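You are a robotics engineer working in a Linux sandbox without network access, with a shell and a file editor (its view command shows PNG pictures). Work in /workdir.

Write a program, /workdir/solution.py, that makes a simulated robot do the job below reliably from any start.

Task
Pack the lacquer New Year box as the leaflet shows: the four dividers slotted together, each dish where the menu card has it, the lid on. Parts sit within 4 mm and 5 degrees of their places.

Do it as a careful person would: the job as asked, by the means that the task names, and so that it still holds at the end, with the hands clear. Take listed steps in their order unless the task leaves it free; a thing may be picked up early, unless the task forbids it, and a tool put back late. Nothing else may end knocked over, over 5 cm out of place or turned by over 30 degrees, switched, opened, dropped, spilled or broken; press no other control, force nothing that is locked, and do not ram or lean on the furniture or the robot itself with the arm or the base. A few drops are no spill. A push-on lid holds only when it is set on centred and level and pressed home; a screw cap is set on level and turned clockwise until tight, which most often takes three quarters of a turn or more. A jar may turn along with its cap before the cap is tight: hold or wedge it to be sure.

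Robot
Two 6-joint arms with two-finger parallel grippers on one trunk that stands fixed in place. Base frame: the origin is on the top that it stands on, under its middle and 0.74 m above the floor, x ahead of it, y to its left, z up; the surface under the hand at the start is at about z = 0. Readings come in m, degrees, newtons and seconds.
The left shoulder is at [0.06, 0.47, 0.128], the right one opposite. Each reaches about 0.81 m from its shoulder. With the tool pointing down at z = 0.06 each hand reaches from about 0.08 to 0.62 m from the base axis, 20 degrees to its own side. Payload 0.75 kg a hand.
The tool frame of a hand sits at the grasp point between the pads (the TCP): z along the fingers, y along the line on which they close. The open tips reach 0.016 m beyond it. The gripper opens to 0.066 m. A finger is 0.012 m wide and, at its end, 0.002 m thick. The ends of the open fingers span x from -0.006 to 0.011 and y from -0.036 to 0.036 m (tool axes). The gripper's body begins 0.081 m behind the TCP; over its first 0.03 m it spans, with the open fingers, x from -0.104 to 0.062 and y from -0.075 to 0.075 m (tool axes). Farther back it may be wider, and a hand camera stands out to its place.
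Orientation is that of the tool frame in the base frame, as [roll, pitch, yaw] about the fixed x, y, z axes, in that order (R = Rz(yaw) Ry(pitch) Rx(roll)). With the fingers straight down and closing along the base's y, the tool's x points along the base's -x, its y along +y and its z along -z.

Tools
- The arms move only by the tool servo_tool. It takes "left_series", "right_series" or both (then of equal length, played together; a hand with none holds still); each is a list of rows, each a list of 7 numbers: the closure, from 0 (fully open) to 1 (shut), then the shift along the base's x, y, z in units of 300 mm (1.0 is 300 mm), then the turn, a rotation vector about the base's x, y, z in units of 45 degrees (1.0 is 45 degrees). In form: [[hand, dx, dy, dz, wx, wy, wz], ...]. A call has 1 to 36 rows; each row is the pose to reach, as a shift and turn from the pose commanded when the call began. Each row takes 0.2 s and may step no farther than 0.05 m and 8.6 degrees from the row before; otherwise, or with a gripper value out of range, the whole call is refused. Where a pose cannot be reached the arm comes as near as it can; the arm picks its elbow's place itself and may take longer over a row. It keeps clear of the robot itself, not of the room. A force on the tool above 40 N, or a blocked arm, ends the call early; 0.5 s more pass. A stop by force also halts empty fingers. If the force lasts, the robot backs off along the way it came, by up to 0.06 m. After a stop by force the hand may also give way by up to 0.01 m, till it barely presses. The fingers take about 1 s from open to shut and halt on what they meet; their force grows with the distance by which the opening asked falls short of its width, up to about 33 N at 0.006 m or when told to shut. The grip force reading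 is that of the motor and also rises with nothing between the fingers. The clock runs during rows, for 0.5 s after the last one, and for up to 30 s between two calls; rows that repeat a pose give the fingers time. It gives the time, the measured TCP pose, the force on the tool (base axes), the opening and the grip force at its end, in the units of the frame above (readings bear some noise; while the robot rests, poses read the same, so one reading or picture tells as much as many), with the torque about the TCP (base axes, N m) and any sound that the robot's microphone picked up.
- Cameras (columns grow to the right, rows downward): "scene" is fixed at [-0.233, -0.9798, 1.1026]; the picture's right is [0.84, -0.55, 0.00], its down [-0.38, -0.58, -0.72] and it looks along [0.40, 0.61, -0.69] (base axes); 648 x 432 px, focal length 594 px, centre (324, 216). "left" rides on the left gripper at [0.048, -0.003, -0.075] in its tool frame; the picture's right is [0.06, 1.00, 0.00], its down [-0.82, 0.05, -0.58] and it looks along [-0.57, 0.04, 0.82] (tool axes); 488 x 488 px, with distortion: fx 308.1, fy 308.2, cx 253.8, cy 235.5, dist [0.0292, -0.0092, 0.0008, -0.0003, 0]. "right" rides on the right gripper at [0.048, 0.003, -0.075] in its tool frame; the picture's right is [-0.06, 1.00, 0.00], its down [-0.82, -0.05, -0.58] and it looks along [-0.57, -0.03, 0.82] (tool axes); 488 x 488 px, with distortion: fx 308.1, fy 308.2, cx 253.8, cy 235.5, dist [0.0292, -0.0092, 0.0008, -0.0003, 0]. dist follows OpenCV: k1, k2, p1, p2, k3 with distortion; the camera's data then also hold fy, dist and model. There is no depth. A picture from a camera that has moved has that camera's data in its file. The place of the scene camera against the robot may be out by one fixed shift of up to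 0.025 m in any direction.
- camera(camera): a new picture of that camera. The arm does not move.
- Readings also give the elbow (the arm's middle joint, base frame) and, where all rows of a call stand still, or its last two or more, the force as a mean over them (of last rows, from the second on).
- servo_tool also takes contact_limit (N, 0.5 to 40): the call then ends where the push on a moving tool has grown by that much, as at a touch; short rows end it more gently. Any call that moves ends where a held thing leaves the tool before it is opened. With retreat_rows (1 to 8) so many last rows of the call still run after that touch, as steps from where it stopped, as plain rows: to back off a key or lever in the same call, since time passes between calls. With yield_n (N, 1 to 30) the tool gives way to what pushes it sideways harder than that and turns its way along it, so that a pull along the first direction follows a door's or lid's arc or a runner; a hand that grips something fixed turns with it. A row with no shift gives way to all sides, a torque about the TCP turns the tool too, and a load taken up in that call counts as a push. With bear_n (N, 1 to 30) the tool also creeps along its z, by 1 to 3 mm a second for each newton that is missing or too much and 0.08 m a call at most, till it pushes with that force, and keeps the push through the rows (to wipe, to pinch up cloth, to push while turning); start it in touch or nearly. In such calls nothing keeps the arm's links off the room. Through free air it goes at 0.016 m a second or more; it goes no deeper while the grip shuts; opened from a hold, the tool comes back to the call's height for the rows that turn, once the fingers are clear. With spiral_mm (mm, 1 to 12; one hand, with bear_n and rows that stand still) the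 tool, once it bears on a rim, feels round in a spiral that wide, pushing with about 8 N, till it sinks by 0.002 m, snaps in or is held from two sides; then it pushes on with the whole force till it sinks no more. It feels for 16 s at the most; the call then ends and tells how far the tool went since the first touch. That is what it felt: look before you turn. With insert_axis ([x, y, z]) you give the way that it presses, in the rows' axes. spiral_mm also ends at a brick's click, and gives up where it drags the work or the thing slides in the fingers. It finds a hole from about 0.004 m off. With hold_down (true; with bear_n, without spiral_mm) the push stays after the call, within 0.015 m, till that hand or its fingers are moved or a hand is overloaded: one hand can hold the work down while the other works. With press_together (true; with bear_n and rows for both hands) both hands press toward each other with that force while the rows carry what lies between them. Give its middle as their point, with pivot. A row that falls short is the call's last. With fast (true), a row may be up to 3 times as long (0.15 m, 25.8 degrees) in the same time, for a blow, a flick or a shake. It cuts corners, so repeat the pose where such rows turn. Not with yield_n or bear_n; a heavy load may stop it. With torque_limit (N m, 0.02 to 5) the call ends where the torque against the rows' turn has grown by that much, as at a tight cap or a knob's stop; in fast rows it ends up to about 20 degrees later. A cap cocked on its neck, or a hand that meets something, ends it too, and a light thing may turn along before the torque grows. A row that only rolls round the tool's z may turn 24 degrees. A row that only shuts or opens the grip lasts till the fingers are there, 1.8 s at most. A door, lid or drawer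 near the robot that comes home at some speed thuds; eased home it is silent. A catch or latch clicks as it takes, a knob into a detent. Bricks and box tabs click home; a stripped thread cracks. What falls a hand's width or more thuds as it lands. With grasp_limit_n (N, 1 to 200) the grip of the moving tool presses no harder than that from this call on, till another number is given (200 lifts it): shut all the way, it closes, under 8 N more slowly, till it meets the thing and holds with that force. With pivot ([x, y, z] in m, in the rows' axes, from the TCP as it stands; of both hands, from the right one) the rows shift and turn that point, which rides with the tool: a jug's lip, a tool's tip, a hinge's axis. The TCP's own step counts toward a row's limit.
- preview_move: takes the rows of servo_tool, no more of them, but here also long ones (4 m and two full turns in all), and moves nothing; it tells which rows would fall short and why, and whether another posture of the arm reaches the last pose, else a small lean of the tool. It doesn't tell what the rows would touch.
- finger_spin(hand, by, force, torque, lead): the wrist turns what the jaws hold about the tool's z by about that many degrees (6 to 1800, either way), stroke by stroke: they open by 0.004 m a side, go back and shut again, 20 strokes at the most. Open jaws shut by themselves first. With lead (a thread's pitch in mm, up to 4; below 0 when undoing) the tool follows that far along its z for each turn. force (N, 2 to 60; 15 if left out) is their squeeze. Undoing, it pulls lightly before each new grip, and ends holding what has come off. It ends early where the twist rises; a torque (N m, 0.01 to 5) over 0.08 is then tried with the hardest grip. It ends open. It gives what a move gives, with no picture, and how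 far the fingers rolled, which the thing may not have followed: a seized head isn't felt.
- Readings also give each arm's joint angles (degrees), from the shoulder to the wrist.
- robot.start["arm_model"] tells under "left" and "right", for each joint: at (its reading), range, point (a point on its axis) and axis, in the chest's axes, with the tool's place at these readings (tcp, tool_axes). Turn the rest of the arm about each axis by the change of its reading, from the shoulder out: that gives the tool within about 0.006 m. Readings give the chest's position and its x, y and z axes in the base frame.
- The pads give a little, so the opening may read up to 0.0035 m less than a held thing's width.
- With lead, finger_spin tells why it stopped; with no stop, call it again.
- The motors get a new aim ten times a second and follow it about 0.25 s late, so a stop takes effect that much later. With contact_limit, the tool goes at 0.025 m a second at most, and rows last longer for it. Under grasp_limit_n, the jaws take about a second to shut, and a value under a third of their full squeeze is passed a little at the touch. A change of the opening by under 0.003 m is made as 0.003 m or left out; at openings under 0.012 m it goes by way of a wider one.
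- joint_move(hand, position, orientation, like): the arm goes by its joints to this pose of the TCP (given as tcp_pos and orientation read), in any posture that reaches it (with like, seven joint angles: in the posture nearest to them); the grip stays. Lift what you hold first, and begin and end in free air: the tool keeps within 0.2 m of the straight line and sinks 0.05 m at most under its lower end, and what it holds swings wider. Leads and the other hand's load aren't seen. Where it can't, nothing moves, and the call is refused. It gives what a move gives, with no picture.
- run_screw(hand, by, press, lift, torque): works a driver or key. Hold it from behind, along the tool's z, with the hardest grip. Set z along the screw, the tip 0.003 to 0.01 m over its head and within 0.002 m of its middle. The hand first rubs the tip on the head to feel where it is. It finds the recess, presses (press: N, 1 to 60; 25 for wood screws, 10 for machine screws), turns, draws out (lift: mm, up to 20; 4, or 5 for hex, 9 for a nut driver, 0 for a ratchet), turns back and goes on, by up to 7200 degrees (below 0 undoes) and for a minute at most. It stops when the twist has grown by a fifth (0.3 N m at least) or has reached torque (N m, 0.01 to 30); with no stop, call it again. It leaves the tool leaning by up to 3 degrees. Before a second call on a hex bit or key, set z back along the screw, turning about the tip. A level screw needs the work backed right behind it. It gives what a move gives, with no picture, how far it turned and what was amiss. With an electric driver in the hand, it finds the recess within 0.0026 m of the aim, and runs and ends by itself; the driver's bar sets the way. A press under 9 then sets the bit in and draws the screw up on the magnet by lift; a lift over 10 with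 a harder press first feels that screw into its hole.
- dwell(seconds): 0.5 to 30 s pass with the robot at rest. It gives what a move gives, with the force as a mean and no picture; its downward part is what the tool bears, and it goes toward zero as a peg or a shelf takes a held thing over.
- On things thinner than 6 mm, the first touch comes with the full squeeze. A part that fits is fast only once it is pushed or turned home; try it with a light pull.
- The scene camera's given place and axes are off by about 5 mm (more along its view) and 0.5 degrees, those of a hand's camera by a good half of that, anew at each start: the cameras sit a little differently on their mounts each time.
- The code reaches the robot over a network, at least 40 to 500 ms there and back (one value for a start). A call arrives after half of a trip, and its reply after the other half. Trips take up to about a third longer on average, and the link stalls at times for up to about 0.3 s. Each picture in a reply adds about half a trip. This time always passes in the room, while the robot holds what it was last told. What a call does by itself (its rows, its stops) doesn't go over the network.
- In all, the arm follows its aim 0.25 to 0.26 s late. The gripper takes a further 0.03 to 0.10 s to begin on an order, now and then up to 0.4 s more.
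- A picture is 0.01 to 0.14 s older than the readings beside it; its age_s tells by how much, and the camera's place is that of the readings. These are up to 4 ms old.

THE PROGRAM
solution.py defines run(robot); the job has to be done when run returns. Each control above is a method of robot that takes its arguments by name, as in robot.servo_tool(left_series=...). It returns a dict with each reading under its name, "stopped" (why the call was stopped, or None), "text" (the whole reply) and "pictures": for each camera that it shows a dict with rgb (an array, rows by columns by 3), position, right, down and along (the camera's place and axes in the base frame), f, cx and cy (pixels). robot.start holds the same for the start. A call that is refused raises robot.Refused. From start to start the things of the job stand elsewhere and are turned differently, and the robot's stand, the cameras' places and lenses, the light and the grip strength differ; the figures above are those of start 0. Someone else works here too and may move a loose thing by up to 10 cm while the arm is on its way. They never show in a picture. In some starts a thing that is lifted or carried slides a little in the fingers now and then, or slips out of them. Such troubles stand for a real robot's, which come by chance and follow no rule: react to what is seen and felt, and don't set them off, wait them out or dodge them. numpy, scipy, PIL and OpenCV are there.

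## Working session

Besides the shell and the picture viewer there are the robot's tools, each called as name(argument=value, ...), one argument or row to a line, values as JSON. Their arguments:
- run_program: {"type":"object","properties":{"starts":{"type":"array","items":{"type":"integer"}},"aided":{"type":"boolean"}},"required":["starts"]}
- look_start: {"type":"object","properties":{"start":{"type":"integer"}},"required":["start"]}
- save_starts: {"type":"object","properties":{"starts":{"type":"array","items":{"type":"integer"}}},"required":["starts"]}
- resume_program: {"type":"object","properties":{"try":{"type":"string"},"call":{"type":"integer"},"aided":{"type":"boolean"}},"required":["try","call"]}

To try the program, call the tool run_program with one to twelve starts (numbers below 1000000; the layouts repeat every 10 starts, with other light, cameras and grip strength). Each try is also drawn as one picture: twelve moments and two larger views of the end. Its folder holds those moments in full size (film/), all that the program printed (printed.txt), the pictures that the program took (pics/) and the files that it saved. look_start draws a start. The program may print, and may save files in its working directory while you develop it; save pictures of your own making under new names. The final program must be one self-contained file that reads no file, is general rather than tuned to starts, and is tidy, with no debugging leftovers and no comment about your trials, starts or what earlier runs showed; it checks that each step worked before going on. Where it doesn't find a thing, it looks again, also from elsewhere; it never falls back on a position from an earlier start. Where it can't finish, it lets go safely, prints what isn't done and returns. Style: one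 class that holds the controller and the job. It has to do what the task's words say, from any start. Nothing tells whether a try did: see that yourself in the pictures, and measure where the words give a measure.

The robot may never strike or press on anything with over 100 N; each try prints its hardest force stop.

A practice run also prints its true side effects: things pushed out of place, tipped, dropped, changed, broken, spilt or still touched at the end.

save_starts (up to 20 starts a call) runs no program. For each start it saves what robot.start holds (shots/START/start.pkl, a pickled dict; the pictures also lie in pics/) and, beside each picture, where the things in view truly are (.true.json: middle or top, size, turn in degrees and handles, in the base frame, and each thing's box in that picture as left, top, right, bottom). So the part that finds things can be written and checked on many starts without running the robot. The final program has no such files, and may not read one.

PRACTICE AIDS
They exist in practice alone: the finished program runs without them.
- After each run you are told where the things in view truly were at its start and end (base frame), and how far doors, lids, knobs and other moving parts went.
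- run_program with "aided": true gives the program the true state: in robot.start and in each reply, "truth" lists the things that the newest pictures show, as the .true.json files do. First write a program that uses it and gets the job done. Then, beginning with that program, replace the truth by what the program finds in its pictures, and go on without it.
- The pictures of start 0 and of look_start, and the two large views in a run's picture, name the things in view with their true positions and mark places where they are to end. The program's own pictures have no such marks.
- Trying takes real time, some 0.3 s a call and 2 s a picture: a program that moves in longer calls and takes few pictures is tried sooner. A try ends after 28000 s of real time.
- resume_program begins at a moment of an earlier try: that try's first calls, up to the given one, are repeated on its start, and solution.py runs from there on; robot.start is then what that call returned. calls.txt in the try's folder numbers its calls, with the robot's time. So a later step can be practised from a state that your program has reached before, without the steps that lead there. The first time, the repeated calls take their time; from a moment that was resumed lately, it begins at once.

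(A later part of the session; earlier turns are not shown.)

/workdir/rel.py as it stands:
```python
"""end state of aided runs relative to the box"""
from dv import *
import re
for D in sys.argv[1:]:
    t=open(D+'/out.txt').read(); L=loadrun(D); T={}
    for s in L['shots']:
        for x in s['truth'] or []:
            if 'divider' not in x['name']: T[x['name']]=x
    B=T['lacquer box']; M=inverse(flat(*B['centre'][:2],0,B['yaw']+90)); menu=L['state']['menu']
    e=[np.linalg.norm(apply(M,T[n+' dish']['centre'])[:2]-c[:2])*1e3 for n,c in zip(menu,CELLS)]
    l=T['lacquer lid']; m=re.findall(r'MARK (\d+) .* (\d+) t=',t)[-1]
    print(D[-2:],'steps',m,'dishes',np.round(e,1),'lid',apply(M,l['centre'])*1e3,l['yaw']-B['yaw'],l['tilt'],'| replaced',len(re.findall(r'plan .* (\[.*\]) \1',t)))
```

run_program(
  starts=[70,71,72,73,74,75,76,77,78,79],
  aided=true,
)

```text
start 70: the program ran to its end; ended at 1543 s after 997 calls; force stops 0; side effects: none; picture: runs/028_start70/film.png
truly, at the start (base frame, m): lacquer box middle [0.39, -0.14, 0.026], turned -83.0 degrees; gold divider middle [0.118, -0.308, 0.017], turned -63.0 degrees; black divider middle [0.172, -0.281, 0.017], turned -63.0 degrees; gold divider middle [0.145, -0.294, 0.017], turned -63.0 degrees; black divider middle [0.199, -0.267, 0.017], turned -63.0 degrees; bean dish middle [0.351, 0.03, 0.019], turned -87.0 degrees; chestnut dish middle [0.243, 0.242, 0.019], turned -28.0 degrees; pea dish middle [0.482, 0.114, 0.019], turned -2.0 degrees; fish cake dish middle [0.21, -0.08, 0.019], turned -3.0 degrees; prawn dish middle [0.453, 0.201, 0.019], turned 78.0 degrees; omelette dish middle [0.158, 0.117, 0.019], turned 112.0 degrees; kelp dish middle [0.43, 0.027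, 0.019], turned 140.0 degrees; lotus root dish middle [0.37, 0.208, 0.019], turned -171.0 degrees; roe dish middle [0.239, 0.039, 0.019], turned -161.0 degrees; lacquer lid middle [0.454, -0.435, 0.018], turned -81.0 degrees; leaflet middle [0.641, -0.069, 0.133], turned -91.0 degrees
truly, at the end (base frame, m): lacquer box middle [0.39, -0.14, 0.026], turned -83.0 degrees; gold divider middle [0.424, -0.135, 0.018], turned -83.0 degrees; black divider middle [0.385, -0.106, 0.018], turned -173.0 degrees; gold divider middle [0.356, -0.144, 0.018], turned -83.0 degrees; black divider middle [0.394, -0.173, 0.018], turned -173.0 degrees; bean dish middle [0.315, -0.082, 0.025], turned -12.0 degrees; chestnut dish middle [0.324, -0.148, 0.025], turned 32.0 degrees; pea dish middle [0.333, -0.215, 0.025], turned 58.0 degrees; fish cake dish middle [0.382, -0.072, 0.025], turned -18.0 degrees; prawn dish middle [0.39, -0.14, 0.025], turned 64.0 degrees; omelette dish middle [0.398, -0.206, 0.025], turned -11.0 degrees; lotus root dish middle [0.457, -0.131, 0.025], turned 144.0 degrees; roe dish middle [0.466, -0.198, 0.025], turned 94.0 degrees; lacquer lid middle [0.391, -0.139, 0.064], turned -83.0 degrees; spinner nut middle [0.237, 0.45, 0.013], turned -90.0 degrees; oil cup middle [0.307, 0.49, 0.015], turned -90.0 degrees

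start 71: the program ran to its end; ended at 3812 s after 1697 calls; force stops 0; side effects: none; picture: runs/028_start71/film.png
truly, at the start (base frame, m): lacquer box middle [0.357, -0.151, 0.026], turned -108.0 degrees; gold divider middle [0.203, -0.424, 0.017], turned -102.0 degrees; black divider middle [0.262, -0.437, 0.017], turned -102.0 degrees; gold divider middle [0.233, -0.43, 0.017], turned -102.0 degrees; black divider middle [0.291, -0.443, 0.017], turned -102.0 degrees; bean dish middle [0.34, 0.022, 0.019], turned -88.0 degrees; chestnut dish middle [0.215, 0.229, 0.019], turned -71.0 degrees; pea dish middle [0.467, 0.127, 0.019], turned 6.0 degrees; fish cake dish middle [0.156, -0.027, 0.019], turned 37.0 degrees; prawn dish middle [0.447, 0.241, 0.019], turned 54.0 degrees; omelette dish middle [0.248, 0.032, 0.019], turned 76.0 degrees; kelp dish middle [0.435, 0.05, 0.019], turned 158.0 degrees; lotus root dish middle [0.362, 0.242, 0.019], turned 165.0 degrees; roe dish middle [0.247, 0.137, 0.019], turned -111.0 degrees; lacquer lid middle [0.457, -0.42, 0.018], turned -93.0 degrees; leaflet middle [0.617, 0.009, 0.133], turned -93.0 degrees
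truly, at the end (base frame, m): lacquer box middle [0.357, -0.151, 0.026], turned -108.0 degrees; gold divider middle [0.39, -0.161, 0.018], turned 72.0 degrees; black divider middle [0.368, -0.119, 0.018], turned 164.0 degrees; gold divider middle [0.324, -0.142, 0.018], turned -108.0 degrees; black divider middle [0.347, -0.184, 0.018], turned 163.0 degrees; bean dish middle [0.314, -0.066, 0.025], turned -29.0 degrees; chestnut dish middle [0.293, -0.132, 0.025], turned -27.0 degrees; pea dish middle [0.272, -0.195, 0.025], turned 51.0 degrees; fish cake dish middle [0.379, -0.087, 0.025], turned -8.0 degrees; prawn dish middle [0.357, -0.152, 0.025], turned 114.0 degrees; omelette dish middle [0.337, -0.216, 0.025], turned -47.0 degrees; kelp dish middle [0.442, -0.108, 0.025], turned 97.0 degrees; lotus root dish middle [0.421, -0.172, 0.025], turned 75.0 degrees; roe dish middle [0.4, -0.236, 0.025], turned 47.0 degrees; lacquer lid middle [0.357, -0.151, 0.064], turned -108.0 degrees; divider rack middle [0.246, -0.433, 0.008], turned -102.0 degrees

start 72: the program ran to its end; ended at 1054 s after 926 calls; force stops 0; side effects: none; picture: runs/028_start72/film.png
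truly, at the start (base frame, m): lacquer box middle [0.387, -0.134, 0.026], turned -78.0 degrees; gold divider middle [0.188, -0.426, 0.017], turned -95.0 degrees; black divider middle [0.248, -0.431, 0.017], turned -95.0 degrees; gold divider middle [0.218, -0.429, 0.017], turned -95.0 degrees; black divider middle [0.278, -0.434, 0.017], turned -95.0 degrees; bean dish middle [0.34, 0.034, 0.019], turned -101.0 degrees; chestnut dish middle [0.25, 0.229, 0.019], turned -88.0 degrees; pea dish middle [0.448, 0.12, 0.019], turned -26.0 degrees; fish cake dish middle [0.213, 0.04, 0.019], turned 4.0 degrees; prawn dish middle [0.423, 0.214, 0.019], turned 81.0 degrees; omelette dish middle [0.18, 0.113, 0.019], turned 77.0 degrees; kelp dish middle [0.48, 0.041, 0.019], turned 141.0 degrees; lotus root dish middle [0.341, 0.214, 0.019], turned -145.0 degrees; roe dish middle [0.318, 0.119, 0.019], turned -142.0 degrees; lacquer lid middle [0.445, -0.441, 0.018], turned -89.0 degrees; divider rack middle [0.233, -0.43, 0.008], turned -95.0 degrees
truly, at the end (base frame, m): lacquer box middle [0.387, -0.134, 0.026], turned -78.0 degrees; gold divider middle [0.421, -0.126, 0.018], turned -78.0 degrees; black divider middle [0.38, -0.1, 0.018], turned -168.0 degrees; gold divider middle [0.354, -0.14, 0.018], turned -78.0 degrees; black divider middle [0.395, -0.166, 0.018], turned -168.0 degrees; bean dish middle [0.307, -0.082, 0.025], turned -25.0 degrees; chestnut dish middle [0.323, -0.148, 0.025], turned -28.0 degrees; pea dish middle [0.336, -0.214, 0.025], turned 50.0 degrees; fish cake dish middle [0.375, -0.067, 0.025], turned -11.0 degrees; prawn dish middle [0.389, -0.133, 0.025], turned 52.0 degrees; omelette dish middle [0.403, -0.2, 0.025], turned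 -28.0 degrees; kelp dish middle [0.439, -0.054, 0.025], turned 95.0 degrees; lotus root dish middle [0.454, -0.119, 0.025], turned 169.0 degrees; roe dish middle [0.467, -0.184, 0.025], turned 83.0 degrees; lacquer lid middle [0.388, -0.134, 0.064], turned -78.0 degrees; divider rack middle [0.232, -0.43, 0.008], turned -95.0 degrees

start 73: the program ran to its end; ended at 1294 s after 953 calls; force stops 0; side effects: none; picture: runs/028_start73/film.png
truly, at the start (base frame, m): lacquer box middle [0.329, -0.163, 0.026], turned -80.0 degrees; gold divider middle [0.194, -0.443, 0.017], turned -81.0 degrees; black divider middle [0.254, -0.434, 0.017], turned -81.0 degrees; gold divider middle [0.224, -0.438, 0.017], turned -81.0 degrees; black divider middle [0.283, -0.429, 0.017], turned -81.0 degrees; bean dish middle [0.354, 0.048, 0.019], turned -74.0 degrees; chestnut dish middle [0.173, 0.148, 0.019], turned -31.0 degrees; pea dish middle [0.436, 0.117, 0.019], turned -5.0 degrees; fish cake dish middle [0.204, 0.008, 0.019], turned 65.0 degrees; prawn dish middle [0.421, 0.193, 0.019], turned 81.0 degrees; omelette dish middle [0.272, 0.084, 0.019], turned 93.0 degrees; kelp dish middle [0.433, 0.02, 0.019], turned 155.0 degrees; lotus root dish middle [0.256, 0.156, 0.019], turned -158.0 degrees; roe dish middle [0.347, 0.125, 0.019], turned -130.0 degrees; lacquer lid middle [0.45, -0.441, 0.018], turned -98.0 degrees; leaflet middle [0.603, 0.039, 0.133], turned -82.0 degrees
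truly, at the end (base frame, m): lacquer box middle [0.331, -0.161, 0.026], turned -79.0 degrees; gold divider middle [0.365, -0.155, 0.018], turned -79.0 degrees; black divider middle [0.326, -0.128, 0.018], turned -169.0 degrees; gold divider middle [0.298, -0.168, 0.018], turned -79.0 degrees; black divider middle [0.338, -0.195, 0.018], turned -169.0 degrees; bean dish middle [0.253, -0.108, 0.025], turned 17.0 degrees; pea dish middle [0.278, -0.238, 0.025], turned 158.0 degrees; fish cake dish middle [0.319, -0.096, 0.025], turned 50.0 degrees; prawn dish middle [0.332, -0.16, 0.025], turned 36.0 degrees; omelette dish middle [0.342, -0.227, 0.025], turned -12.0 degrees; kelp dish middle [0.385, -0.084, 0.025], turned 154.0 degrees; lotus root dish middle [0.396, -0.149, 0.025], turned 173.0 degrees; roe dish middle [0.41, -0.216, 0.025], turned 96.0 degrees; lacquer lid middle [0.331, -0.16, 0.064], turned -79.0 degrees; divider rack middle [0.24, -0.436, 0.008], turned -81.0 degrees; spinner nut middle [0.237, 0.45, 0.013], turned -90.0 degrees

start 74: the program ran to its end; ended at 1441 s after 1118 calls; force stops 0; side effects: none; picture: runs/028_start74/film.png
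truly, at the start (base frame, m): lacquer box middle [0.32, -0.134, 0.026], turned -93.0 degrees; gold divider middle [0.194, -0.446, 0.017], turned -81.0 degrees; black divider middle [0.253, -0.437, 0.017], turned -81.0 degrees; gold divider middle [0.224, -0.442, 0.017], turned -81.0 degrees; black divider middle [0.283, -0.433, 0.017], turned -81.0 degrees; bean dish middle [0.347, 0.031, 0.019], turned -96.0 degrees; chestnut dish middle [0.146, 0.208, 0.019], turned -67.0 degrees; pea dish middle [0.433, 0.117, 0.019], turned -4.0 degrees; fish cake dish middle [0.142, -0.018, 0.019], turned -2.0 degrees; prawn dish middle [0.527, 0.218, 0.019], turned 99.0 degrees; omelette dish middle [0.166, 0.084, 0.019], turned 139.0 degrees; kelp dish middle [0.43, 0.037, 0.019], turned 141.0 degrees; lotus root dish middle [0.256, 0.178, 0.019], turned -166.0 degrees; roe dish middle [0.334, 0.108, 0.019], turned -133.0 degrees; lacquer lid middle [0.46, -0.458, 0.018], turned -88.0 degrees; leaflet middle [0.622, -0.049, 0.133], turned -84.0 degrees
truly, at the end (base frame, m): lacquer box middle [0.319, -0.136, 0.026], turned -94.0 degrees; gold divider middle [0.353, -0.138, 0.018], turned 86.0 degrees; black divider middle [0.322, -0.102, 0.018], turned 176.0 degrees; gold divider middle [0.286, -0.134, 0.018], turned -94.0 degrees; black divider middle [0.317, -0.17, 0.018], turned 176.0 degrees; chestnut dish middle [0.253, -0.133, 0.025], turned 8.0 degrees; pea dish middle [0.247, -0.198, 0.025], turned -140.0 degrees; fish cake dish middle [0.325, -0.069, 0.025], turned -48.0 degrees; prawn dish middle [0.32, -0.134, 0.025], turned 83.0 degrees; omelette dish middle [0.315, -0.203, 0.025], turned 19.0 degrees; kelp dish middle [0.39, -0.074, 0.025], turned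 -173.0 degrees; lotus root dish middle [0.387, -0.139, 0.025], turned 164.0 degrees; roe dish middle [0.382, -0.207, 0.025], turned 94.0 degrees; lacquer lid middle [0.32, -0.135, 0.064], turned -94.0 degrees; divider rack middle [0.238, -0.439, 0.008], turned -82.0 degrees; spinner nut middle [0.237, 0.45, 0.013], turned -90.0 degrees

start 75: the program ran to its end; ended at 1420 s after 918 calls; force stops 0; side effects: none; picture: runs/028_start75/film.png
truly, at the start (base frame, m): lacquer box middle [0.343, -0.124, 0.026], turned -84.0 degrees; gold divider middle [0.177, -0.374, 0.017], turned -87.0 degrees; black divider middle [0.236, -0.371, 0.017], turned -87.0 degrees; gold divider middle [0.206, -0.372, 0.017], turned -87.0 degrees; black divider middle [0.266, -0.369, 0.017], turned -87.0 degrees; bean dish middle [0.34, 0.043, 0.019], turned -62.0 degrees; chestnut dish middle [0.231, 0.231, 0.019], turned -54.0 degrees; pea dish middle [0.443, 0.139, 0.019], turned -5.0 degrees; fish cake dish middle [0.154, -0.052, 0.019], turned -3.0 degrees; prawn dish middle [0.473, 0.235, 0.019], turned 101.0 degrees; omelette dish middle [0.21, 0.049, 0.019], turned 90.0 degrees; kelp dish middle [0.425, 0.054, 0.019], turned 165.0 degrees; lotus root dish middle [0.26, 0.127, 0.019], turned 157.0 degrees; roe dish middle [0.36, 0.142, 0.019], turned -155.0 degrees; lacquer lid middle [0.451, -0.441, 0.018], turned -80.0 degrees; divider rack middle [0.221, -0.371, 0.008], turned -87.0 degrees
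truly, at the end (base frame, m): lacquer box middle [0.344, -0.123, 0.026], turned -84.0 degrees; gold divider middle [0.378, -0.119, 0.018], turned 96.0 degrees; black divider middle [0.341, -0.089, 0.018], turned -174.0 degrees; gold divider middle [0.31, -0.126, 0.018], turned -84.0 degrees; black divider middle [0.348, -0.156, 0.018], turned -174.0 degrees; bean dish middle [0.268, -0.062, 0.025], turned -2.0 degrees; chestnut dish middle [0.277, -0.131, 0.025], turned 6.0 degrees; pea dish middle [0.284, -0.197, 0.025], turned -110.0 degrees; fish cake dish middle [0.335, -0.056, 0.025], turned -32.0 degrees; prawn dish middle [0.344, -0.122, 0.025], turned 101.0 degrees; omelette dish middle [0.352, -0.191, 0.025], turned -29.0 degrees; lotus root dish middle [0.411, -0.117, 0.025], turned 143.0 degrees; roe dish middle [0.418, -0.182, 0.025], turned 69.0 degrees; lacquer lid middle [0.344, -0.123, 0.064], turned -84.0 degrees; divider rack middle [0.223, -0.371, 0.008], turned -87.0 degrees; spinner nut middle [0.237, 0.45, 0.013], turned -90.0 degrees

start 76: the program ran to its end; ended at 1285 s after 1108 calls; force stops 0; side effects: none; picture: runs/028_start76/film.png
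truly, at the start (base frame, m): lacquer box middle [0.324, -0.166, 0.026], turned -81.0 degrees; gold divider middle [0.21, -0.421, 0.017], turned -88.0 degrees; black divider middle [0.27, -0.42, 0.017], turned -88.0 degrees; gold divider middle [0.24, -0.421, 0.017], turned -88.0 degrees; black divider middle [0.3, -0.419, 0.017], turned -88.0 degrees; bean dish middle [0.354, 0.03, 0.019], turned -77.0 degrees; chestnut dish middle [0.207, 0.219, 0.019], turned -88.0 degrees; pea dish middle [0.432, 0.141, 0.019], turned -3.0 degrees; fish cake dish middle [0.23, 0.019, 0.019], turned 24.0 degrees; prawn dish middle [0.432, 0.217, 0.019], turned 64.0 degrees; omelette dish middle [0.144, 0.049, 0.019], turned 146.0 degrees; kelp dish middle [0.426, 0.016, 0.019], turned 162.0 degrees; lotus root dish middle [0.309, 0.229, 0.019], turned 153.0 degrees; roe dish middle [0.279, 0.111, 0.019], turned -110.0 degrees; lacquer lid middle [0.461, -0.451, 0.018], turned -93.0 degrees; leaflet middle [0.597, 0.01, 0.133], turned -86.0 degrees
truly, at the end (base frame, m): lacquer box middle [0.325, -0.166, 0.026], turned -81.0 degrees; gold divider middle [0.358, -0.161, 0.018], turned -81.0 degrees; black divider middle [0.32, -0.132, 0.018], turned -171.0 degrees; gold divider middle [0.291, -0.171, 0.018], turned -81.0 degrees; black divider middle [0.33, -0.199, 0.018], turned -172.0 degrees; bean dish middle [0.248, -0.11, 0.025], turned 13.0 degrees; chestnut dish middle [0.259, -0.177, 0.025], turned -13.0 degrees; pea dish middle [0.27, -0.243, 0.025], turned -93.0 degrees; fish cake dish middle [0.315, -0.101, 0.025], turned 8.0 degrees; prawn dish middle [0.325, -0.167, 0.025], turned -41.0 degrees; omelette dish middle [0.334, -0.231, 0.025], turned 25.0 degrees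; kelp dish middle [0.38, -0.088, 0.025], turned 132.0 degrees; lotus root dish middle [0.39, -0.157, 0.025], turned 92.0 degrees; roe dish middle [0.401, -0.221, 0.025], turned 146.0 degrees; lacquer lid middle [0.325, -0.166, 0.064], turned -81.0 degrees; divider rack middle [0.256, -0.42, 0.008], turned -88.0 degrees

start 77: the program ran to its end; ended at 1585 s after 975 calls; force stops 0; side effects: none; picture: runs/028_start77/film.png
truly, at the start (base frame, m): lacquer box middle [0.31, -0.148, 0.026], turned -76.0 degrees; gold divider middle [0.209, -0.41, 0.017], turned -109.0 degrees; black divider middle [0.266, -0.43, 0.017], turned -109.0 degrees; gold divider middle [0.238, -0.42, 0.017], turned -109.0 degrees; black divider middle [0.294, -0.439, 0.017], turned -109.0 degrees; bean dish middle [0.342, 0.023, 0.019], turned -79.0 degrees; chestnut dish middle [0.249, 0.213, 0.019], turned -73.0 degrees; pea dish middle [0.442, 0.136, 0.019], turned -21.0 degrees; fish cake dish middle [0.253, 0.029, 0.019], turned 29.0 degrees; prawn dish middle [0.421, 0.249, 0.019], turned 58.0 degrees; omelette dish middle [0.16, 0.068, 0.019], turned 88.0 degrees; kelp dish middle [0.463, 0.041, 0.019], turned 157.0 degrees; lotus root dish middle [0.333, 0.234, 0.019], turned -148.0 degrees; roe dish middle [0.343, 0.141, 0.019], turned -152.0 degrees; lacquer lid middle [0.46, -0.415, 0.018], turned -90.0 degrees; leaflet middle [0.609, -0.008, 0.133], turned -91.0 degrees
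truly, at the end (base frame, m): lacquer box middle [0.31, -0.15, 0.026], turned -75.0 degrees; gold divider middle [0.343, -0.141, 0.018], turned -75.0 degrees; black divider middle [0.301, -0.118, 0.018], turned -165.0 degrees; gold divider middle [0.277, -0.159, 0.018], turned -75.0 degrees; black divider middle [0.319, -0.183, 0.018], turned -165.0 degrees; bean dish middle [0.228, -0.102, 0.025], turned -18.0 degrees; chestnut dish middle [0.246, -0.167, 0.025], turned 3.0 degrees; pea dish middle [0.263, -0.231, 0.025], turned 160.0 degrees; fish cake dish middle [0.293, -0.085, 0.025], turned 14.0 degrees; prawn dish middle [0.312, -0.149, 0.025], turned 28.0 degrees; omelette dish middle [0.328, -0.215, 0.025], turned -17.0 degrees; kelp dish middle [0.359, -0.066, 0.025], turned 96.0 degrees; lotus root dish middle [0.375, -0.132, 0.025], turned 153.0 degrees; roe dish middle [0.393, -0.198, 0.025], turned 58.0 degrees; lacquer lid middle [0.311, -0.149, 0.064], turned -75.0 degrees; divider rack middle [0.252, -0.425, 0.008], turned -109.0 degrees

start 78: the program ran to its end; ended at 1407 s after 1121 calls; force stops 0; side effects: none; picture: runs/028_start78/film.png
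truly, at the start (base frame, m): lacquer box middle [0.38, -0.263, 0.026], turned -102.0 degrees; gold divider middle [0.194, -0.506, 0.017], turned -110.0 degrees; black divider middle [0.251, -0.526, 0.017], turned -110.0 degrees; gold divider middle [0.223, -0.516, 0.017], turned -110.0 degrees; black divider middle [0.279, -0.536, 0.017], turned -110.0 degrees; bean dish middle [0.359, -0.053, 0.019], turned -82.0 degrees; chestnut dish middle [0.152, 0.095, 0.019], turned -75.0 degrees; pea dish middle [0.438, 0.021, 0.019], turned -22.0 degrees; fish cake dish middle [0.172, -0.097, 0.019], turned 16.0 degrees; prawn dish middle [0.43, 0.143, 0.019], turned 87.0 degrees; omelette dish middle [0.269, 0.061, 0.019], turned 114.0 degrees; kelp dish middle [0.444, -0.069, 0.019], turned 170.0 degrees; lotus root dish middle [0.325, 0.154, 0.019], turned -173.0 degrees; roe dish middle [0.347, 0.036, 0.019], turned -129.0 degrees; lacquer lid middle [0.452, -0.51, 0.018], turned -90.0 degrees; divider rack middle [0.237, -0.521, 0.008], turned -110.0 degrees
truly, at the end (base frame, m): lacquer box middle [0.383, -0.261, 0.026], turned -101.0 degrees; gold divider middle [0.416, -0.268, 0.018], turned 79.0 degrees; black divider middle [0.39, -0.228, 0.018], turned 169.0 degrees; gold divider middle [0.35, -0.255, 0.018], turned -101.0 degrees; black divider middle [0.377, -0.295, 0.018], turned 169.0 degrees; bean dish middle [0.328, -0.183, 0.025], turned -5.0 degrees; pea dish middle [0.304, -0.314, 0.025], turned 158.0 degrees; fish cake dish middle [0.395, -0.195, 0.025], turned -28.0 degrees; prawn dish middle [0.383, -0.261, 0.025], turned 25.0 degrees; omelette dish middle [0.369, -0.326, 0.025], turned -3.0 degrees; kelp dish middle [0.463, -0.208, 0.025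], turned 172.0 degrees; lotus root dish middle [0.45, -0.274, 0.025], turned 137.0 degrees; roe dish middle [0.437, -0.342, 0.025], turned 113.0 degrees; lacquer lid middle [0.383, -0.261, 0.064], turned -101.0 degrees; spinner nut middle [0.237, 0.35, 0.013], turned -90.0 degrees; oil cup middle [0.307, 0.39, 0.015], turned -90.0 degrees

start 79: the program ran to its end; ended at 1585 s after 1472 calls; force stops 0; side effects: none; picture: runs/028_start79/film.png
truly, at the start (base frame, m): lacquer box middle [0.392, -0.146, 0.026], turned -103.0 degrees; gold divider middle [0.182, -0.447, 0.017], turned -91.0 degrees; black divider middle [0.242, -0.448, 0.017], turned -91.0 degrees; gold divider middle [0.212, -0.447, 0.017], turned -91.0 degrees; black divider middle [0.272, -0.448, 0.017], turned -91.0 degrees; bean dish middle [0.337, 0.029, 0.019], turned -98.0 degrees; chestnut dish middle [0.273, 0.242, 0.019], turned -75.0 degrees; pea dish middle [0.427, 0.133, 0.019], turned -10.0 degrees; fish cake dish middle [0.175, -0.057, 0.019], turned 61.0 degrees; prawn dish middle [0.427, 0.257, 0.019], turned 67.0 degrees; omelette dish middle [0.18, 0.114, 0.019], turned 111.0 degrees; kelp dish middle [0.47, 0.038, 0.019], turned 166.0 degrees; lotus root dish middle [0.348, 0.235, 0.019], turned -176.0 degrees; roe dish middle [0.292, 0.158, 0.019], turned -126.0 degrees; lacquer lid middle [0.442, -0.446, 0.018], turned -87.0 degrees; leaflet middle [0.64, -0.063, 0.133], turned -88.0 degrees
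truly, at the end (base frame, m): lacquer box middle [0.392, -0.146, 0.026], turned -103.0 degrees; gold divider middle [0.426, -0.153, 0.018], turned 77.0 degrees; black divider middle [0.4, -0.112, 0.018], turned 167.0 degrees; gold divider middle [0.36, -0.138, 0.018], turned -103.0 degrees; black divider middle [0.385, -0.179, 0.018], turned 167.0 degrees; bean dish middle [0.342, -0.066, 0.025], turned -52.0 degrees; chestnut dish middle [0.326, -0.13, 0.025], turned -46.0 degrees; pea dish middle [0.312, -0.198, 0.025], turned -101.0 degrees; fish cake dish middle [0.406, -0.082, 0.025], turned 16.0 degrees; prawn dish middle [0.393, -0.147, 0.025], turned 42.0 degrees; omelette dish middle [0.377, -0.215, 0.025], turned -23.0 degrees; kelp dish middle [0.472, -0.095, 0.025], turned 124.0 degrees; lotus root dish middle [0.458, -0.161, 0.025], turned 110.0 degrees; roe dish middle [0.444, -0.228, 0.025], turned 85.0 degrees; lacquer lid middle [0.393, -0.146, 0.064], turned -103.0 degrees; divider rack middle [0.228, -0.447, 0.008], turned -91.0 degrees
```

```bash
cd /workdir; python3 rel.py runs/028_*; for d in runs/028_*; do echo "== $d"; grep -h "TROUBLE\|Stopped\|NOTE\|MOVED\|Traceback\|examine\|tipped" $d/out.txt | cut -c1-170 | head -30; done
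```

```text
70 steps ('17', '996') dishes [1.  0.9 1.2 1.3 0.  0.7 0.5 0.7 1.5] lid [ 1.11  0.87 64.  ] 0.0 0 | replaced 1
71 steps ('17', '1696') dishes [0.4 0.3 0.4 1.2 1.  1.3 0.4 1.8 0.9] lid [ 0. -0. 64.] 0.0 0 | replaced 1
72 steps ('17', '925') dishes [0.4 1.6 1.8 2.3 2.2 2.  0.4 1.7 0.8] lid [ 0.98 -0.21 64.  ] 0.0 0 | replaced 0
73 steps ('17', '952') dishes [2.  1.3 1.9 1.3 1.4 1.8 0.8 1.3 1.8] lid [ 0.19  0.98 64.  ] 0.0 0 | replaced 2
74 steps ('17', '1117') dishes [0.8 1.9 1.  1.3 2.2 0.7 0.8 2.  0.4] lid [ 0.93  1.07 64.  ] 0.0 0 | replaced 2
75 steps ('17', '917') dishes [0.2 1.  0.8 2.  1.  1.5 2.5 1.  0.2] lid [ 0. -0. 64.] 0.0 0 | replaced 1
76 steps ('17', '1107') dishes [1.4 2.  1.2 1.5 1.  2.  0.2 0.6 0.9] lid [ 0.  0. 64.] 0.0 0 | replaced 2
77 steps ('17', '974') dishes [2.3 0.6 0.8 0.4 2.2 0.6 0.6 1.  1.4] lid [ 1.22  0.71 64.  ] 0.0 0 | replaced 1
78 steps ('17', '1120') dishes [1.2 1.  2.4 0.8 0.  1.5 2.  1.8 0.3] lid [ 0. -0. 64.] 0.0 0 | replaced 4
79 steps ('17', '1471') dishes [0.9 0.5 2.2 1.9 1.4 3.5 0.7 1.  1.7] lid [ 0.97  0.22 64.  ] 0.0 0 | replaced 6
== runs/028_start70
430 TROUBLE the omelette dish is not where it was
699 TROUBLE the right hand did not get to its place
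== runs/028_start71
NOTE 312 ['stopped in row 5 (right hand): the held thing left the tool; the commanded pose is now the measured one']
312 TROUBLE a part slipped out of the right hand
357 examine roe 4 0.6819 [197.58  62.4   22.5 ] [ 0.97 -0.24  0.02]
365 examine roe 4 0.6947 [196.58  61.9   23.5 ] [ 0.98 -0.19 -0.02]
381 examine roe 4 0.6898 [197.   62.   23.5] [ 0.97 -0.24  0.02]
400 examine roe 4 0.3145 [ 282. -131.   38.] [ 0.26  0.88 -0.39]
408 examine roe 4 0.4374 [ 249.5 -242.5   64. ] [0.3  0.87 0.4 ]
438 examine roe 4 0.4815 [125.5 425.   21. ] [-0.7   0.68  0.22]
450 examine roe 4 0.4849 [123. 422.  25.] [-0.66  0.63  0.4 ]
466 examine roe 3 0.5715 [ 482.  -147.5   22. ] [ 0.86 -0.11  0.49]
474 examine roe 4 0.362 [260.  -26.5  58. ] [0.17 0.98 0.08]
489 examine roe 3 0.4264 [494.5 200.5  26. ] [-0.83 -0.04 -0.56]
499 examine roe 3 0.6536 [533.5 110.5  25.5] [-0.9   0.1  -0.43]
505 examine roe 3 0.5136 [540.5 208.5  25. ] [ 0.91 -0.02  0.41]
523 examine roe 4 0.5648 [ 167.  -393.5   20. ] [-0.64 -0.7   0.32]
531 examine roe 4 0.5429 [ 223.5 -378.    20.5] [0.29 0.92 0.28]
537 examine roe 1 0.485 [537.5 -21.5  21.5] [-0.22  0.89  0.4 ]
543 examine roe 3 0.5347 [ 523.5 -170.5   20.5] [0.97 0.05 0.25]
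559 examine roe 4 0.5066 [ 441.5 -280.5   23. ] [-0.16 -0.77  0.62]
567 examine roe 4 0.4749 [ 321.  -428.5   23. ] [ 0.81 -0.02  0.59]
580 examine roe 3 0.523 [540.  208.5  25. ] [ 0.91 -0.02  0.41]
587 examine roe 0 0.0 [ 625.5 -334.5   17. ] [0.01 0.03 1.  ]
587 examine roe 0 0.0 [ 620.5 -404.5   17. ] [0.01 0.03 1.  ]
587 TROUBLE the roe dish was not found
628 examine roe 4 0.6838 [197.58  62.4   22.5 ] [ 0.97 -0.24  0.02]
636 examine roe 4 0.6999 [196.58  61.9   23.5 ] [ 0.98 -0.19 -0.02]
652 examine roe 4 0.6888 [196.5  62.   23.5] [ 0.98 -0.19 -0.02]
670 examine roe 4 0.2925 [306.  -65.5  53. ] [-0.36 -0.91 -0.18]
678 examine roe 4 0.4314 [ 249. -242.   65.] [0.37 0.85 0.37]
708 examine roe 4 0.4796 [126.5 425.5  24.5] [-0.66  0.63  0.4 ]
== runs/028_start72
== runs/028_start73
365 TROUBLE the lotus root dish is not where it was
== runs/028_start74
== runs/028_start75
== runs/028_start76
932 TROUBLE a dish has shifted in its cell
983 TROUBLE the lotus root dish is not where it was
== runs/028_start77
== runs/028_start78
== runs/028_start79
NOTE 61 ["right hand out of reach, approached as far as the arm can: row 5 (row 5: the arm would meet the robot's body; short by 0.006 m and 0.0 degrees)"]
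NOTE 62 ["right hand out of reach, approached as far as the arm can: row 1 (row 1: the arm would meet the robot's body; short by 0.007 m and 1.0 degrees)"]
NOTE 63 ["right hand out of reach, approached as far as the arm can: row 1 (row 1: the arm would meet the robot's body; short by 0.008 m and 1.0 degrees)"]
NOTE 64 ["right hand out of reach, approached as far as the arm can: row 1 (row 1: the arm would meet the robot's body; short by 0.007 m and 1.0 degrees)"]
64 TROUBLE the right hand did not get to its place
471 TROUBLE the lotus root dish is not where it was
1387 TROUBLE a dish has shifted in its cell
```

```bash
cd /workdir; python3 ev.py runs/028_* 2>&1 | cut -c1-170; grep -v "settle\|approach\| see \|track\|likely" runs/028_start71/out.txt | awk '$1>800 && $1<1150' | grep -v "examine roe . 0\.[0-5]" | cut -c1-150 | head -40
```

```text
== runs/028_start70
   430 MOVED omelette dish since 418: [158. 117.  19.] -> [119.  66.  19.] tilt 0 yaw 112.0->109.0
== runs/028_start71
   319 MOVED roe dish since 310: [163.  66.  19.] -> [199.  58.  23.] tilt 90 yaw -126.0->-102.0
   919 SLIDE l roe dish [0. 0. 0.] tilt 90 w 45.0
   929 SLIDE l roe dish [ 0.03 -0.3   2.14] tilt 13 w 45.0
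   968 MOVED roe dish since 960: [155.  70.  19.] -> [148.  61.  19.] tilt 0 yaw -158.0->-161.0
   1323 MOVED prawn dish since 1315: [231.  45.  19.] -> [311. -71.  25.] tilt 0 yaw 62.0->25.0
== runs/028_start72
== runs/028_start73
   365 MOVED lotus root dish since 358: [256. 156.  19.] -> [203. 225.  19.] tilt 0 yaw -158.0->-159.0
   617 SLIDE r omelette dish [-1.44 -0.43 -3.11] tilt 0 w 45.6
== runs/028_start74
== runs/028_start75
   383 SLIDE r lotus root dish [ 0.62  0.29 -3.37] tilt 0 w 45.5
== runs/028_start76
== runs/028_start77
== runs/028_start78
   300 SLIDE r roe dish [-0.79  0.2  -3.32] tilt 0 w 45.0
   1090 SLIDE r lacquer lid [-0.32  0.22  7.56] tilt 0 w 30.8
   1113 SLIDE r lacquer lid [0.42 0.09 7.24] tilt 0 w 30.8
== runs/028_start79
   471 MOVED lotus root dish since 464: [348. 235.  19.] -> [341. 163.  19.] tilt 0 yaw -176.0->-175.0
855 TROUBLE the roe dish was not found
896 examine roe 4 0.6855 [197.08  62.4   23.  ] [ 0.97 -0.24  0.02]
904 examine roe 4 0.7006 [196.58  62.4   23.5 ] [ 0.98 -0.19 -0.02]
905 tipped grip left -60 0.008 0.064 0.0054 [ 0.52 -0.   -0.85]
906 upright goal -45 30 tilt 15 [0.16 0.07]
917 width 0.045
928 lower -0.004 [ 0.42  0.78 -3.24  9.4   3.51 -0.29]
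952 plan roe right [0.15 0.07] [ 0.4  -0.23] -25 (73, 13.6) (-62, 3.2)
961 width 0.045
962 TROUBLE a part slipped out of the right hand
997 plan roe right [0.15 0.06] [ 0.4  -0.23] -25 (88, 13.6) (-62, 3.2)
1006 width 0.0456
1020 lower -0.003 [-0.5   0.07 -4.24  0.5   3.81 -3.44]
1033 plan lotus root left [0.36 0.25] [0.16 0.07] 0 (-32, 15.2) (-77, 15.6)
1043 width 0.045
1057 lower -0.003 [ 0.79 -0.33 -1.25 -1.11 -1.14 -0.04]
1075 plan lotus root right [0.16 0.07] [ 0.42 -0.17] -25 (73, 13.6) (28, 3.2)
1086 width 0.0456
1100 lower -0.003 [-0.11  0.3  -3.08 -3.3   7.86  2.11]
1113 plan kelp left [0.43 0.06] [0.16 0.07] 0 (-62, 7.9) (-77, 15.6)
1124 width 0.0453
1138 lower -0.003 [-0.11  0.01 -3.05  1.01  2.2  -5.64]
```

```bash
cd /workdir; grep -n "plan\|MARK\|TROUBLE" runs/028_start79/out.txt | cut -d: -f2- | cut -c1-120 | sed -n 8,70p
```

```text
344 plan roe left [0.31 0.15] [0.25 0.03] 0 (-59, 15.2) (-74, 15.6)
390 plan roe right [0.25 0.03] [ 0.45 -0.24] -25 (76, 13.6) (-59, 3.2)
434 plan roe right [ 0.45 -0.24] [ 0.45 -0.24] 15 (121, 2.1) (121, 2.2)
MARK 7 fill cell 3 of the menu card 464 t=555
467 plan lotus root left [0.36 0.22] [0.25 0.03] 0 (-44, 14.0) (-74, 15.6)
471 TROUBLE the lotus root dish is not where it was
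490 plan lotus root left [0.35 0.15] [0.25 0.03] 0 (-44, 15.2) (-74, 15.6)
536 plan lotus root right [0.25 0.03] [ 0.46 -0.17] -25 (76, 13.6) (31, 3.2)
MARK 8 fill cell 2 of the menu card 569 t=678
572 plan kelp left [0.48 0.02] [0.25 0.03] -15 (-44, 11.2) (-74, 14.5)
619 plan kelp right [0.25 0.03] [ 0.48 -0.11] -25 (76, 13.6) (31, 3.2)
658 plan kelp right [ 0.48 -0.11] [0.25 0.03] -35 (31, 1.6) (91, 13.9)
701 plan kelp right [0.25 0.03] [ 0.48 -0.11] -25 (76, 13.6) (31, 3.2)
742 plan kelp right [ 0.48 -0.11] [0.25 0.03] -35 (31, 1.7) (91, 13.9)
790 plan kelp right [0.25 0.03] [ 0.48 -0.11] -25 (76, 13.6) (31, 3.2)
MARK 9 fill cell 1 of the menu card 827 t=934
835 plan omelette right [0.19 0.11] [ 0.38 -0.22] -25 (76, 13.6) (-59, 3.2)
876 plan omelette right [ 0.38 -0.22] [ 0.38 -0.22] -25 (-59, 0.8) (-59, 3.2)
915 plan omelette right [ 0.38 -0.22] [ 0.38 -0.22] 15 (31, 2.1) (31, 2.2)
MARK 10 fill cell 6 of the menu card 947 t=1054
950 plan prawn left [0.44 0.24] [0.25 0.04] 0 (-74, 14.8) (-59, 15.6)
987 plan prawn right [0.25 0.04] [ 0.4  -0.16] 0 (76, 15.2) (31, 4.0)
1035 plan prawn right [ 0.4  -0.16] [ 0.4  -0.16] -15 (31, 2.7) (31, 3.8)
MARK 11 fill cell 5 of the menu card 1064 t=1171
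1072 plan fish cake right [ 0.18 -0.06] [ 0.41 -0.09] -25 (76, 13.6) (31, 3.2)
1112 plan fish cake right [ 0.42 -0.09] [ 0.41 -0.09] -25 (46, 0.5) (31, 3.2)
MARK 12 fill cell 4 of the menu card 1141 t=1242
1144 plan pea left [0.44 0.12] [0.25 0.04] 0 (-74, 15.2) (-59, 15.6)
1186 plan pea right [0.25 0.04] [ 0.32 -0.21] 15 (136, 14.6) (31, 2.2)
1227 plan pea right [ 0.32 -0.21] [ 0.32 -0.21] 15 (31, 2.1) (31, 2.2)
MARK 13 fill cell 9 of the menu card 1259 t=1360
1262 plan chestnut left [0.29 0.23] [0.25 0.04] 0 (-44, 15.2) (-59, 15.6)
1303 plan chestnut right [0.25 0.04] [ 0.33 -0.14] -25 (76, 13.6) (121, 3.2)
MARK 14 fill cell 8 of the menu card 1339 t=1444
1346 plan bean right [0.35 0.02] [ 0.35 -0.08] -25 (76, 8.8) (121, 3.2)
MARK 15 fill cell 7 of the menu card 1383 t=1488
1387 TROUBLE a dish has shifted in its cell
1395 plan omelette right [ 0.38 -0.22] [ 0.38 -0.22] 15 (31, 1.3) (31, 2.2)
MARK 16 check the dishes 1429 t=1533
MARK 17 put the lid on 1471 t=1582
```

```bash
cd /workdir; cat an31.py an24.py; awk '$1>=835 && $1<=947' runs/028_start79/out.txt | cut -c1-130 | grep -v "settle\|track" | head -50
```

```text
from dv import *
import re
R=[]
for D in sys.argv[1:]:
    L=loadrun(D); box=L['state']['box']; cur=None; low=None
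    for l in open(D+'/out.txt'):
        m=re.match(r'(\d+) plan (.*) (left|right) \[(.*)\] \[(.*)\] (-?\d+) \((-?\d+), (.*)\) \((-?\d+), (.*)\)',l)
        if m: cur=m; low=None; continue
        if cur and ' lower ' in l: low=np.array(re.search(r'\[(.*)\]',l)[1].split(),float); h=float(l.split()[2])
        if cur and low is not None and ' see ' in l and '[' in l:
            e=np.array(re.search(r'\[(.*)\]',l)[1].split(),float); t=np.array(cur[5].split(),float)
            inbox=abs(apply(inverse(box),[*t,0])[:2]).max()<.1
            if inbox:
                eh=apply(flat(yaw=heading(box)-int(cur[9])),[*e,0])[:2]; lh=apply(flat(yaw=-int(cur[9])),[*-low[:2],0])[:2]
                R.append([int(D[-2:]),int(cur[6]),float(cur[10]),*eh,*lh,h*1e3-low[2]])
            cur=None
R=np.array(R)
for lean in set(R[:,1]):
    r=R[R[:,1]==lean]; print('lean',lean,len(r),'mean',r[:,3:].mean(0),'sd',r[:,3:].std(0),'resid sd',(r[:,3:5]-r[:,5:7]).std(0))
for s in sorted(set(R[:,0])):
    r=R[R[:,0]==s]; print(s,len(r),r[:,3:5].mean(0),r[:,3:5].std(0))
n=np.hypot(R[:,3],R[:,4]); print(np.percentile(n,[50,75,90,95,100]),[(n>t).mean() for t in (1.5,2,2.5)]); print(R[n>1.9])
from dv import *
L=loadrun(sys.argv[1]); a,b=int(sys.argv[2]),int(sys.argv[3]); h=sys.argv[4] if len(sys.argv)>4 else 'right'
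for n,k,kw,o in L['log']:
    if a<=n<=b:
        if k=='servo_tool': print(n,len(kw.get(h+'_series',[])),np.array(kw.get(h+'_series',[[0]*7])[-1][1:4])*300,np.array(o[h+'_tcp_pos'])*1e3,o[h+'_orientation'],o[h+'_width'],o[h+'_gripper_force'],o[h+'_force'],o['time'])
        elif k=='camera': print(n,'cam',[(t['name'][:5],t['centre'],t['tilt']) for t in o.get('truth') or [] if len(sys.argv)>5 and sys.argv[5] in t['name']])
835 plan omelette right [0.19 0.11] [ 0.38 -0.22] -25 (76, 13.6) (-59, 3.2)
839 see omelette 0.8046 1.391 1.391 [0.17 0.96]
841 see omelette 0.772 2.5688 2.5688 [0.07 0.17]
846 see omelette 0.7712 3.3428 3.3428 [0.02 0.19]
847 width 0.0448
860 approach [ 0.51  0.25  0.74 -0.17  1.35  6.42]
864 lower -0.003 [-1.35  1.3  -3.26  2.61  2.99 -1.76]
870 see omelette 0.8361 1.406 1.406 [ 2.37 -1.28]
874 see omelette 0.9173 1.2679 1.2679 [ 0.14 -0.28]
876 plan omelette right [ 0.38 -0.22] [ 0.38 -0.22] -25 (-59, 0.8) (-59, 3.2)
880 see omelette 0.8332 1.4264 1.4264 [-0.23  0.32]
885 see omelette 0.8467 1.2903 1.2903 [ 0.13 -0.26]
889 see omelette 0.6933 1.6839 1.6839 [ 0.25 -0.39]
890 width 0.0448
895 approach [-0.31 -0.51  0.08 -2.73  2.05 -1.11]
897 lower -0.003 [-0.7  -0.49 -2.03 -3.2   4.88 -3.96]
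903 see omelette 0.8536 1.4097 1.4097 [-1.76  3.26]
907 see omelette 0.9098 1.3319 1.3319 [ 0.58 -0.22]
915 plan omelette right [ 0.38 -0.22] [ 0.38 -0.22] 15 (31, 2.1) (31, 2.2)
919 see omelette 0.9371 2.7139 2.7139 [-0.25 -0.03]
921 see omelette 0.9251 4.7843 4.7843 [0.05 0.04]
924 see omelette 0.7724 4.7328 4.7328 [0.07 0.03]
925 width 0.0448
930 approach [ 1.07  0.75  1.5   4.03 -9.    0.56]
934 approach [-0.71  0.3  -0.83  2.59  0.57 -0.34]
937 lower -0.003 [-1.46 -0.26 -1.61  1.23  4.07 -0.73]
943 see omelette 0.9372 2.719 2.719 [1.8  0.89]
947 see omelette 0.9168 1.2941 1.2941 [-0.03 -0.08]
```

```bash
cd /workdir; python3 an31.py runs/028_*; python3 an24.py runs/028_start79 888 903 right omel
```

```text
lean 0.0 9 mean [ 1.39 -0.05  0.74 -0.06 -1.08] sd [1.09 0.47 1.02 0.48 1.39] resid sd [0.58 0.31]
lean -15.0 3 mean [ 0.68  0.07  1.05  0.39 -0.32] sd [0.52 0.47 0.42 0.57 0.44] resid sd [0.43 0.2 ]
lean 15.0 22 mean [ 0.26  0.08  0.02  0.13 -0.58] sd [0.83 0.75 0.75 0.59 1.03] resid sd [0.68 0.46]
lean -25.0 91 mean [-0.54 -0.09  0.29 -0.08  0.19] sd [1.87 0.87 0.71 0.56 1.  ] resid sd [1.66 0.61]
70.0 12 [-0.19 -0.16] [1.32 0.54]
71.0 11 [-1.64 -0.18] [2.34 1.02]
72.0 10 [-0.21 -0.23] [1.29 0.58]
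73.0 11 [-0.66  0.19] [1.23 0.72]
74.0 13 [-0.35 -0.02] [1.71 1.02]
75.0 10 [0.3 0. ] [1.29 0.37]
76.0 14 [-0.83 -0.37] [0.95 1.24]
77.0 11 [-0.4   0.11] [1.16 0.63]
78.0 15 [0.69 0.02] [2.   0.67]
79.0 18 [0.46 0.06] [2.03 0.72]
[1.32 2.2  2.96 3.56 8.45] [np.float64(0.432), np.float64(0.312), np.float64(0.168)]
[[ 70.   -25.     3.2   -1.91   0.19   0.84   0.15   0.38]
 [ 70.     0.     4.     2.46   0.71   1.45   0.82  -1.98]
 [ 70.   -25.     3.2   -2.01   0.14  -0.77   0.04   0.39]
 [ 70.   -25.     3.2   -2.38  -0.52  -0.07  -0.36   0.66]
 [ 71.   -25.     3.2   -7.88  -3.05   0.49  -0.74  -0.76]
 [ 71.   -25.     3.2   -1.73   0.78   0.3    0.41   1.24]
 [ 71.   -25.     3.2   -4.38   0.33  -0.99   0.08   0.39]
 [ 71.   -25.     3.2   -2.18   0.35   0.25   0.21   0.75]
 [ 72.   -25.     3.2   -1.9    0.55  -0.18   0.44   0.23]
 [ 72.   -25.     3.2   -2.59  -0.39  -0.79  -0.35   0.84]
 [ 73.   -25.     3.2   -3.74  -0.78   0.87  -0.72  -0.33]
 [ 74.   -25.     3.2   -1.81   0.62  -0.31   0.28   0.41]
 [ 74.   -25.     3.2   -0.39  -2.01   0.81  -0.38  -0.08]
 [ 74.     0.     4.     2.08  -0.61   0.91  -0.82  -1.98]
 [ 74.   -25.     3.2    3.31   0.7    2.02   0.58   0.17]
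 [ 74.   -25.     3.2   -2.98   0.07  -0.88   0.1    1.05]
 [ 74.    15.     2.2   -1.04   2.37  -0.64   1.44  -0.15]
 [ 74.   -25.     3.2   -2.03  -0.43  -0.48  -0.14   0.94]
 [ 75.   -25.     3.2    3.05   0.42   0.28  -0.03  -1.28]
 [ 75.   -25.     3.2    1.95  -0.26   0.53  -0.41  -0.07]
 [ 76.   -25.     3.2   -2.76  -1.26   1.07  -0.52   0.22]
 [ 76.   -25.     3.2   -0.35   3.34  -0.43  -0.38  -1.06]
 [ 76.   -25.     3.2   -1.99  -0.43  -0.74  -0.53  -0.02]
 [ 76.   -25.     3.2   -1.12  -1.81   0.55  -1.32  -0.42]
 [ 76.   -25.     3.2   -1.98   1.18   0.02   1.06  -0.29]
 [ 77.   -25.     3.2   -2.2    0.65  -0.27   0.32   0.46]
 [ 77.   -25.     3.2   -2.24   0.28  -0.18  -0.25   0.31]
 [ 78.   -25.     3.2    2.79  -0.05   2.28  -0.16   1.08]
 [ 78.   -25.     3.2    3.35  -1.34   0.69  -1.33   0.85]
 [ 78.   -25.     3.2    2.49   0.11  -0.03  -0.13   0.34]
 [ 78.   -25.     3.2   -3.45   0.42   0.91   0.16  -0.53]
 [ 78.     0.     4.     2.89   0.46   2.26   0.25   1.09]
 [ 78.   -25.     3.2    2.17  -0.84   0.52  -0.91   0.49]
 [ 78.   -25.     3.2   -1.9    0.52  -0.29   0.76  -1.26]
 [ 78.   -25.     3.2   -2.71  -0.53   0.17  -0.55   0.78]
 [ 79.   -25.     3.2   -2.14   0.73  -0.66   0.2    1.34]
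 [ 79.   -25.     3.2    3.89  -0.03   1.08  -0.16  -2.35]
 [ 79.   -25.     3.2    3.46   0.91   0.9    0.65  -0.27]
 [ 79.   -25.     3.2    2.58   0.77   1.81   0.49   0.26]
 [ 79.   -25.     3.2   -3.55   1.06  -0.06   0.85  -0.97]
 [ 79.    15.     2.2    1.9   -0.64   1.39  -0.53  -1.39]
 [ 79.     0.     4.     2.4   -0.36   2.35  -0.32   0.29]
 [ 79.   -25.     3.2    2.12   1.27   1.4    1.22  -0.74]
 [ 79.   -25.     3.2   -1.9   -1.1   -0.84  -0.29  -0.07]
 [ 79.    15.     2.2    2.38  -0.76   1.67  -0.77   0.05]]
888 2 [ 0.59 -0.48 -0.64] [ 373.5 -216.4   37.2] [-178.6, 20.9, 121.4] 0.0545 0.0 [-3.1, -0.7, 2.1] 1000.2
889 cam [('omele', [0.379, -0.214, 0.025], 0)]
890 2 [0. 0. 0.] [ 376.  -218.3   36.3] [-178.7, 21.1, 121.3] 0.0448 7.0 [-0.1, -0.9, 0.5] 1002.0
891 3 [ 1.76  2.11 28.59] [ 377.  -217.9   48.3] [-178.4, 21.4, 121.4] 0.0448 7.1 [-0.2, 0.1, -3.4] 1003.1
892 3 [-9.19  1.7   2.  ] [ 371.2 -214.7   52.9] [-178.6, 21.0, 121.8] 0.0448 6.7 [3.4, 2.2, -3.0] 1004.3
893 2 [ -1.61  -0.94 -20.6 ] [ 369.6 -215.5   47.9] [-178.1, 20.9, 121.9] 0.0448 7.1 [0.4, -0.7, 0.3] 1005.3
894 2 [3.76 2.63 1.  ] [ 370.4 -214.9   45.4] [-178.2, 21.1, 121.7] 0.0448 6.4 [-3.1, -2.6, 0.0] 1006.2
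895 2 [-2.14 -2.43 -3.65] [ 371.  -214.    44.1] [-178.7, 20.9, 121.6] 0.0448 6.6 [0.6, 0.9, 1.5] 1007.2
896 3 [-0.32 -0.43 -5.23] [ 371.2 -213.8   41.7] [-178.9, 20.9, 121.5] 0.0448 6.8 [-0.3, 1.0, 1.6] 1008.4
897 4 [ 0.01 -0.09 -5.88] [ 371.4 -214.2   36.2] [-178.9, 21.0, 121.6] 0.0448 7.1 [-1.4, -1.1, 3.2] 1009.8
898 cam [('omele', [0.376, -0.209, 0.025], 0)]
899 2 [0.35 0.59 0.84] [ 371.4 -214.1   36.1] [-178.9, 21.1, 121.7] 0.0448 7.3 [-0.7, -0.1, 6.1] 1010.8
900 2 [0. 0. 0.] [ 371.7 -213.6   35.6] [-179.0, 21.0, 121.7] 0.0518 0.0 [0.1, 0.4, 2.6] 1012.1
901 4 [-1.55 12.1  38.44] [ 368.2 -207.1   55.6] [-179.2, 20.7, 121.9] 0.0518 0.1 [0.8, 0.3, -2.6] 1013.5
902 3 [-8.66 10.91 32.92] [ 359.8 -194.9   89.4] [-179.2, 20.5, 122.2] 0.0518 0.1 [0.4, -0.5, -1.5] 1014.7
903 cam [('omele', [0.377, -0.209, 0.025], 0)]
```

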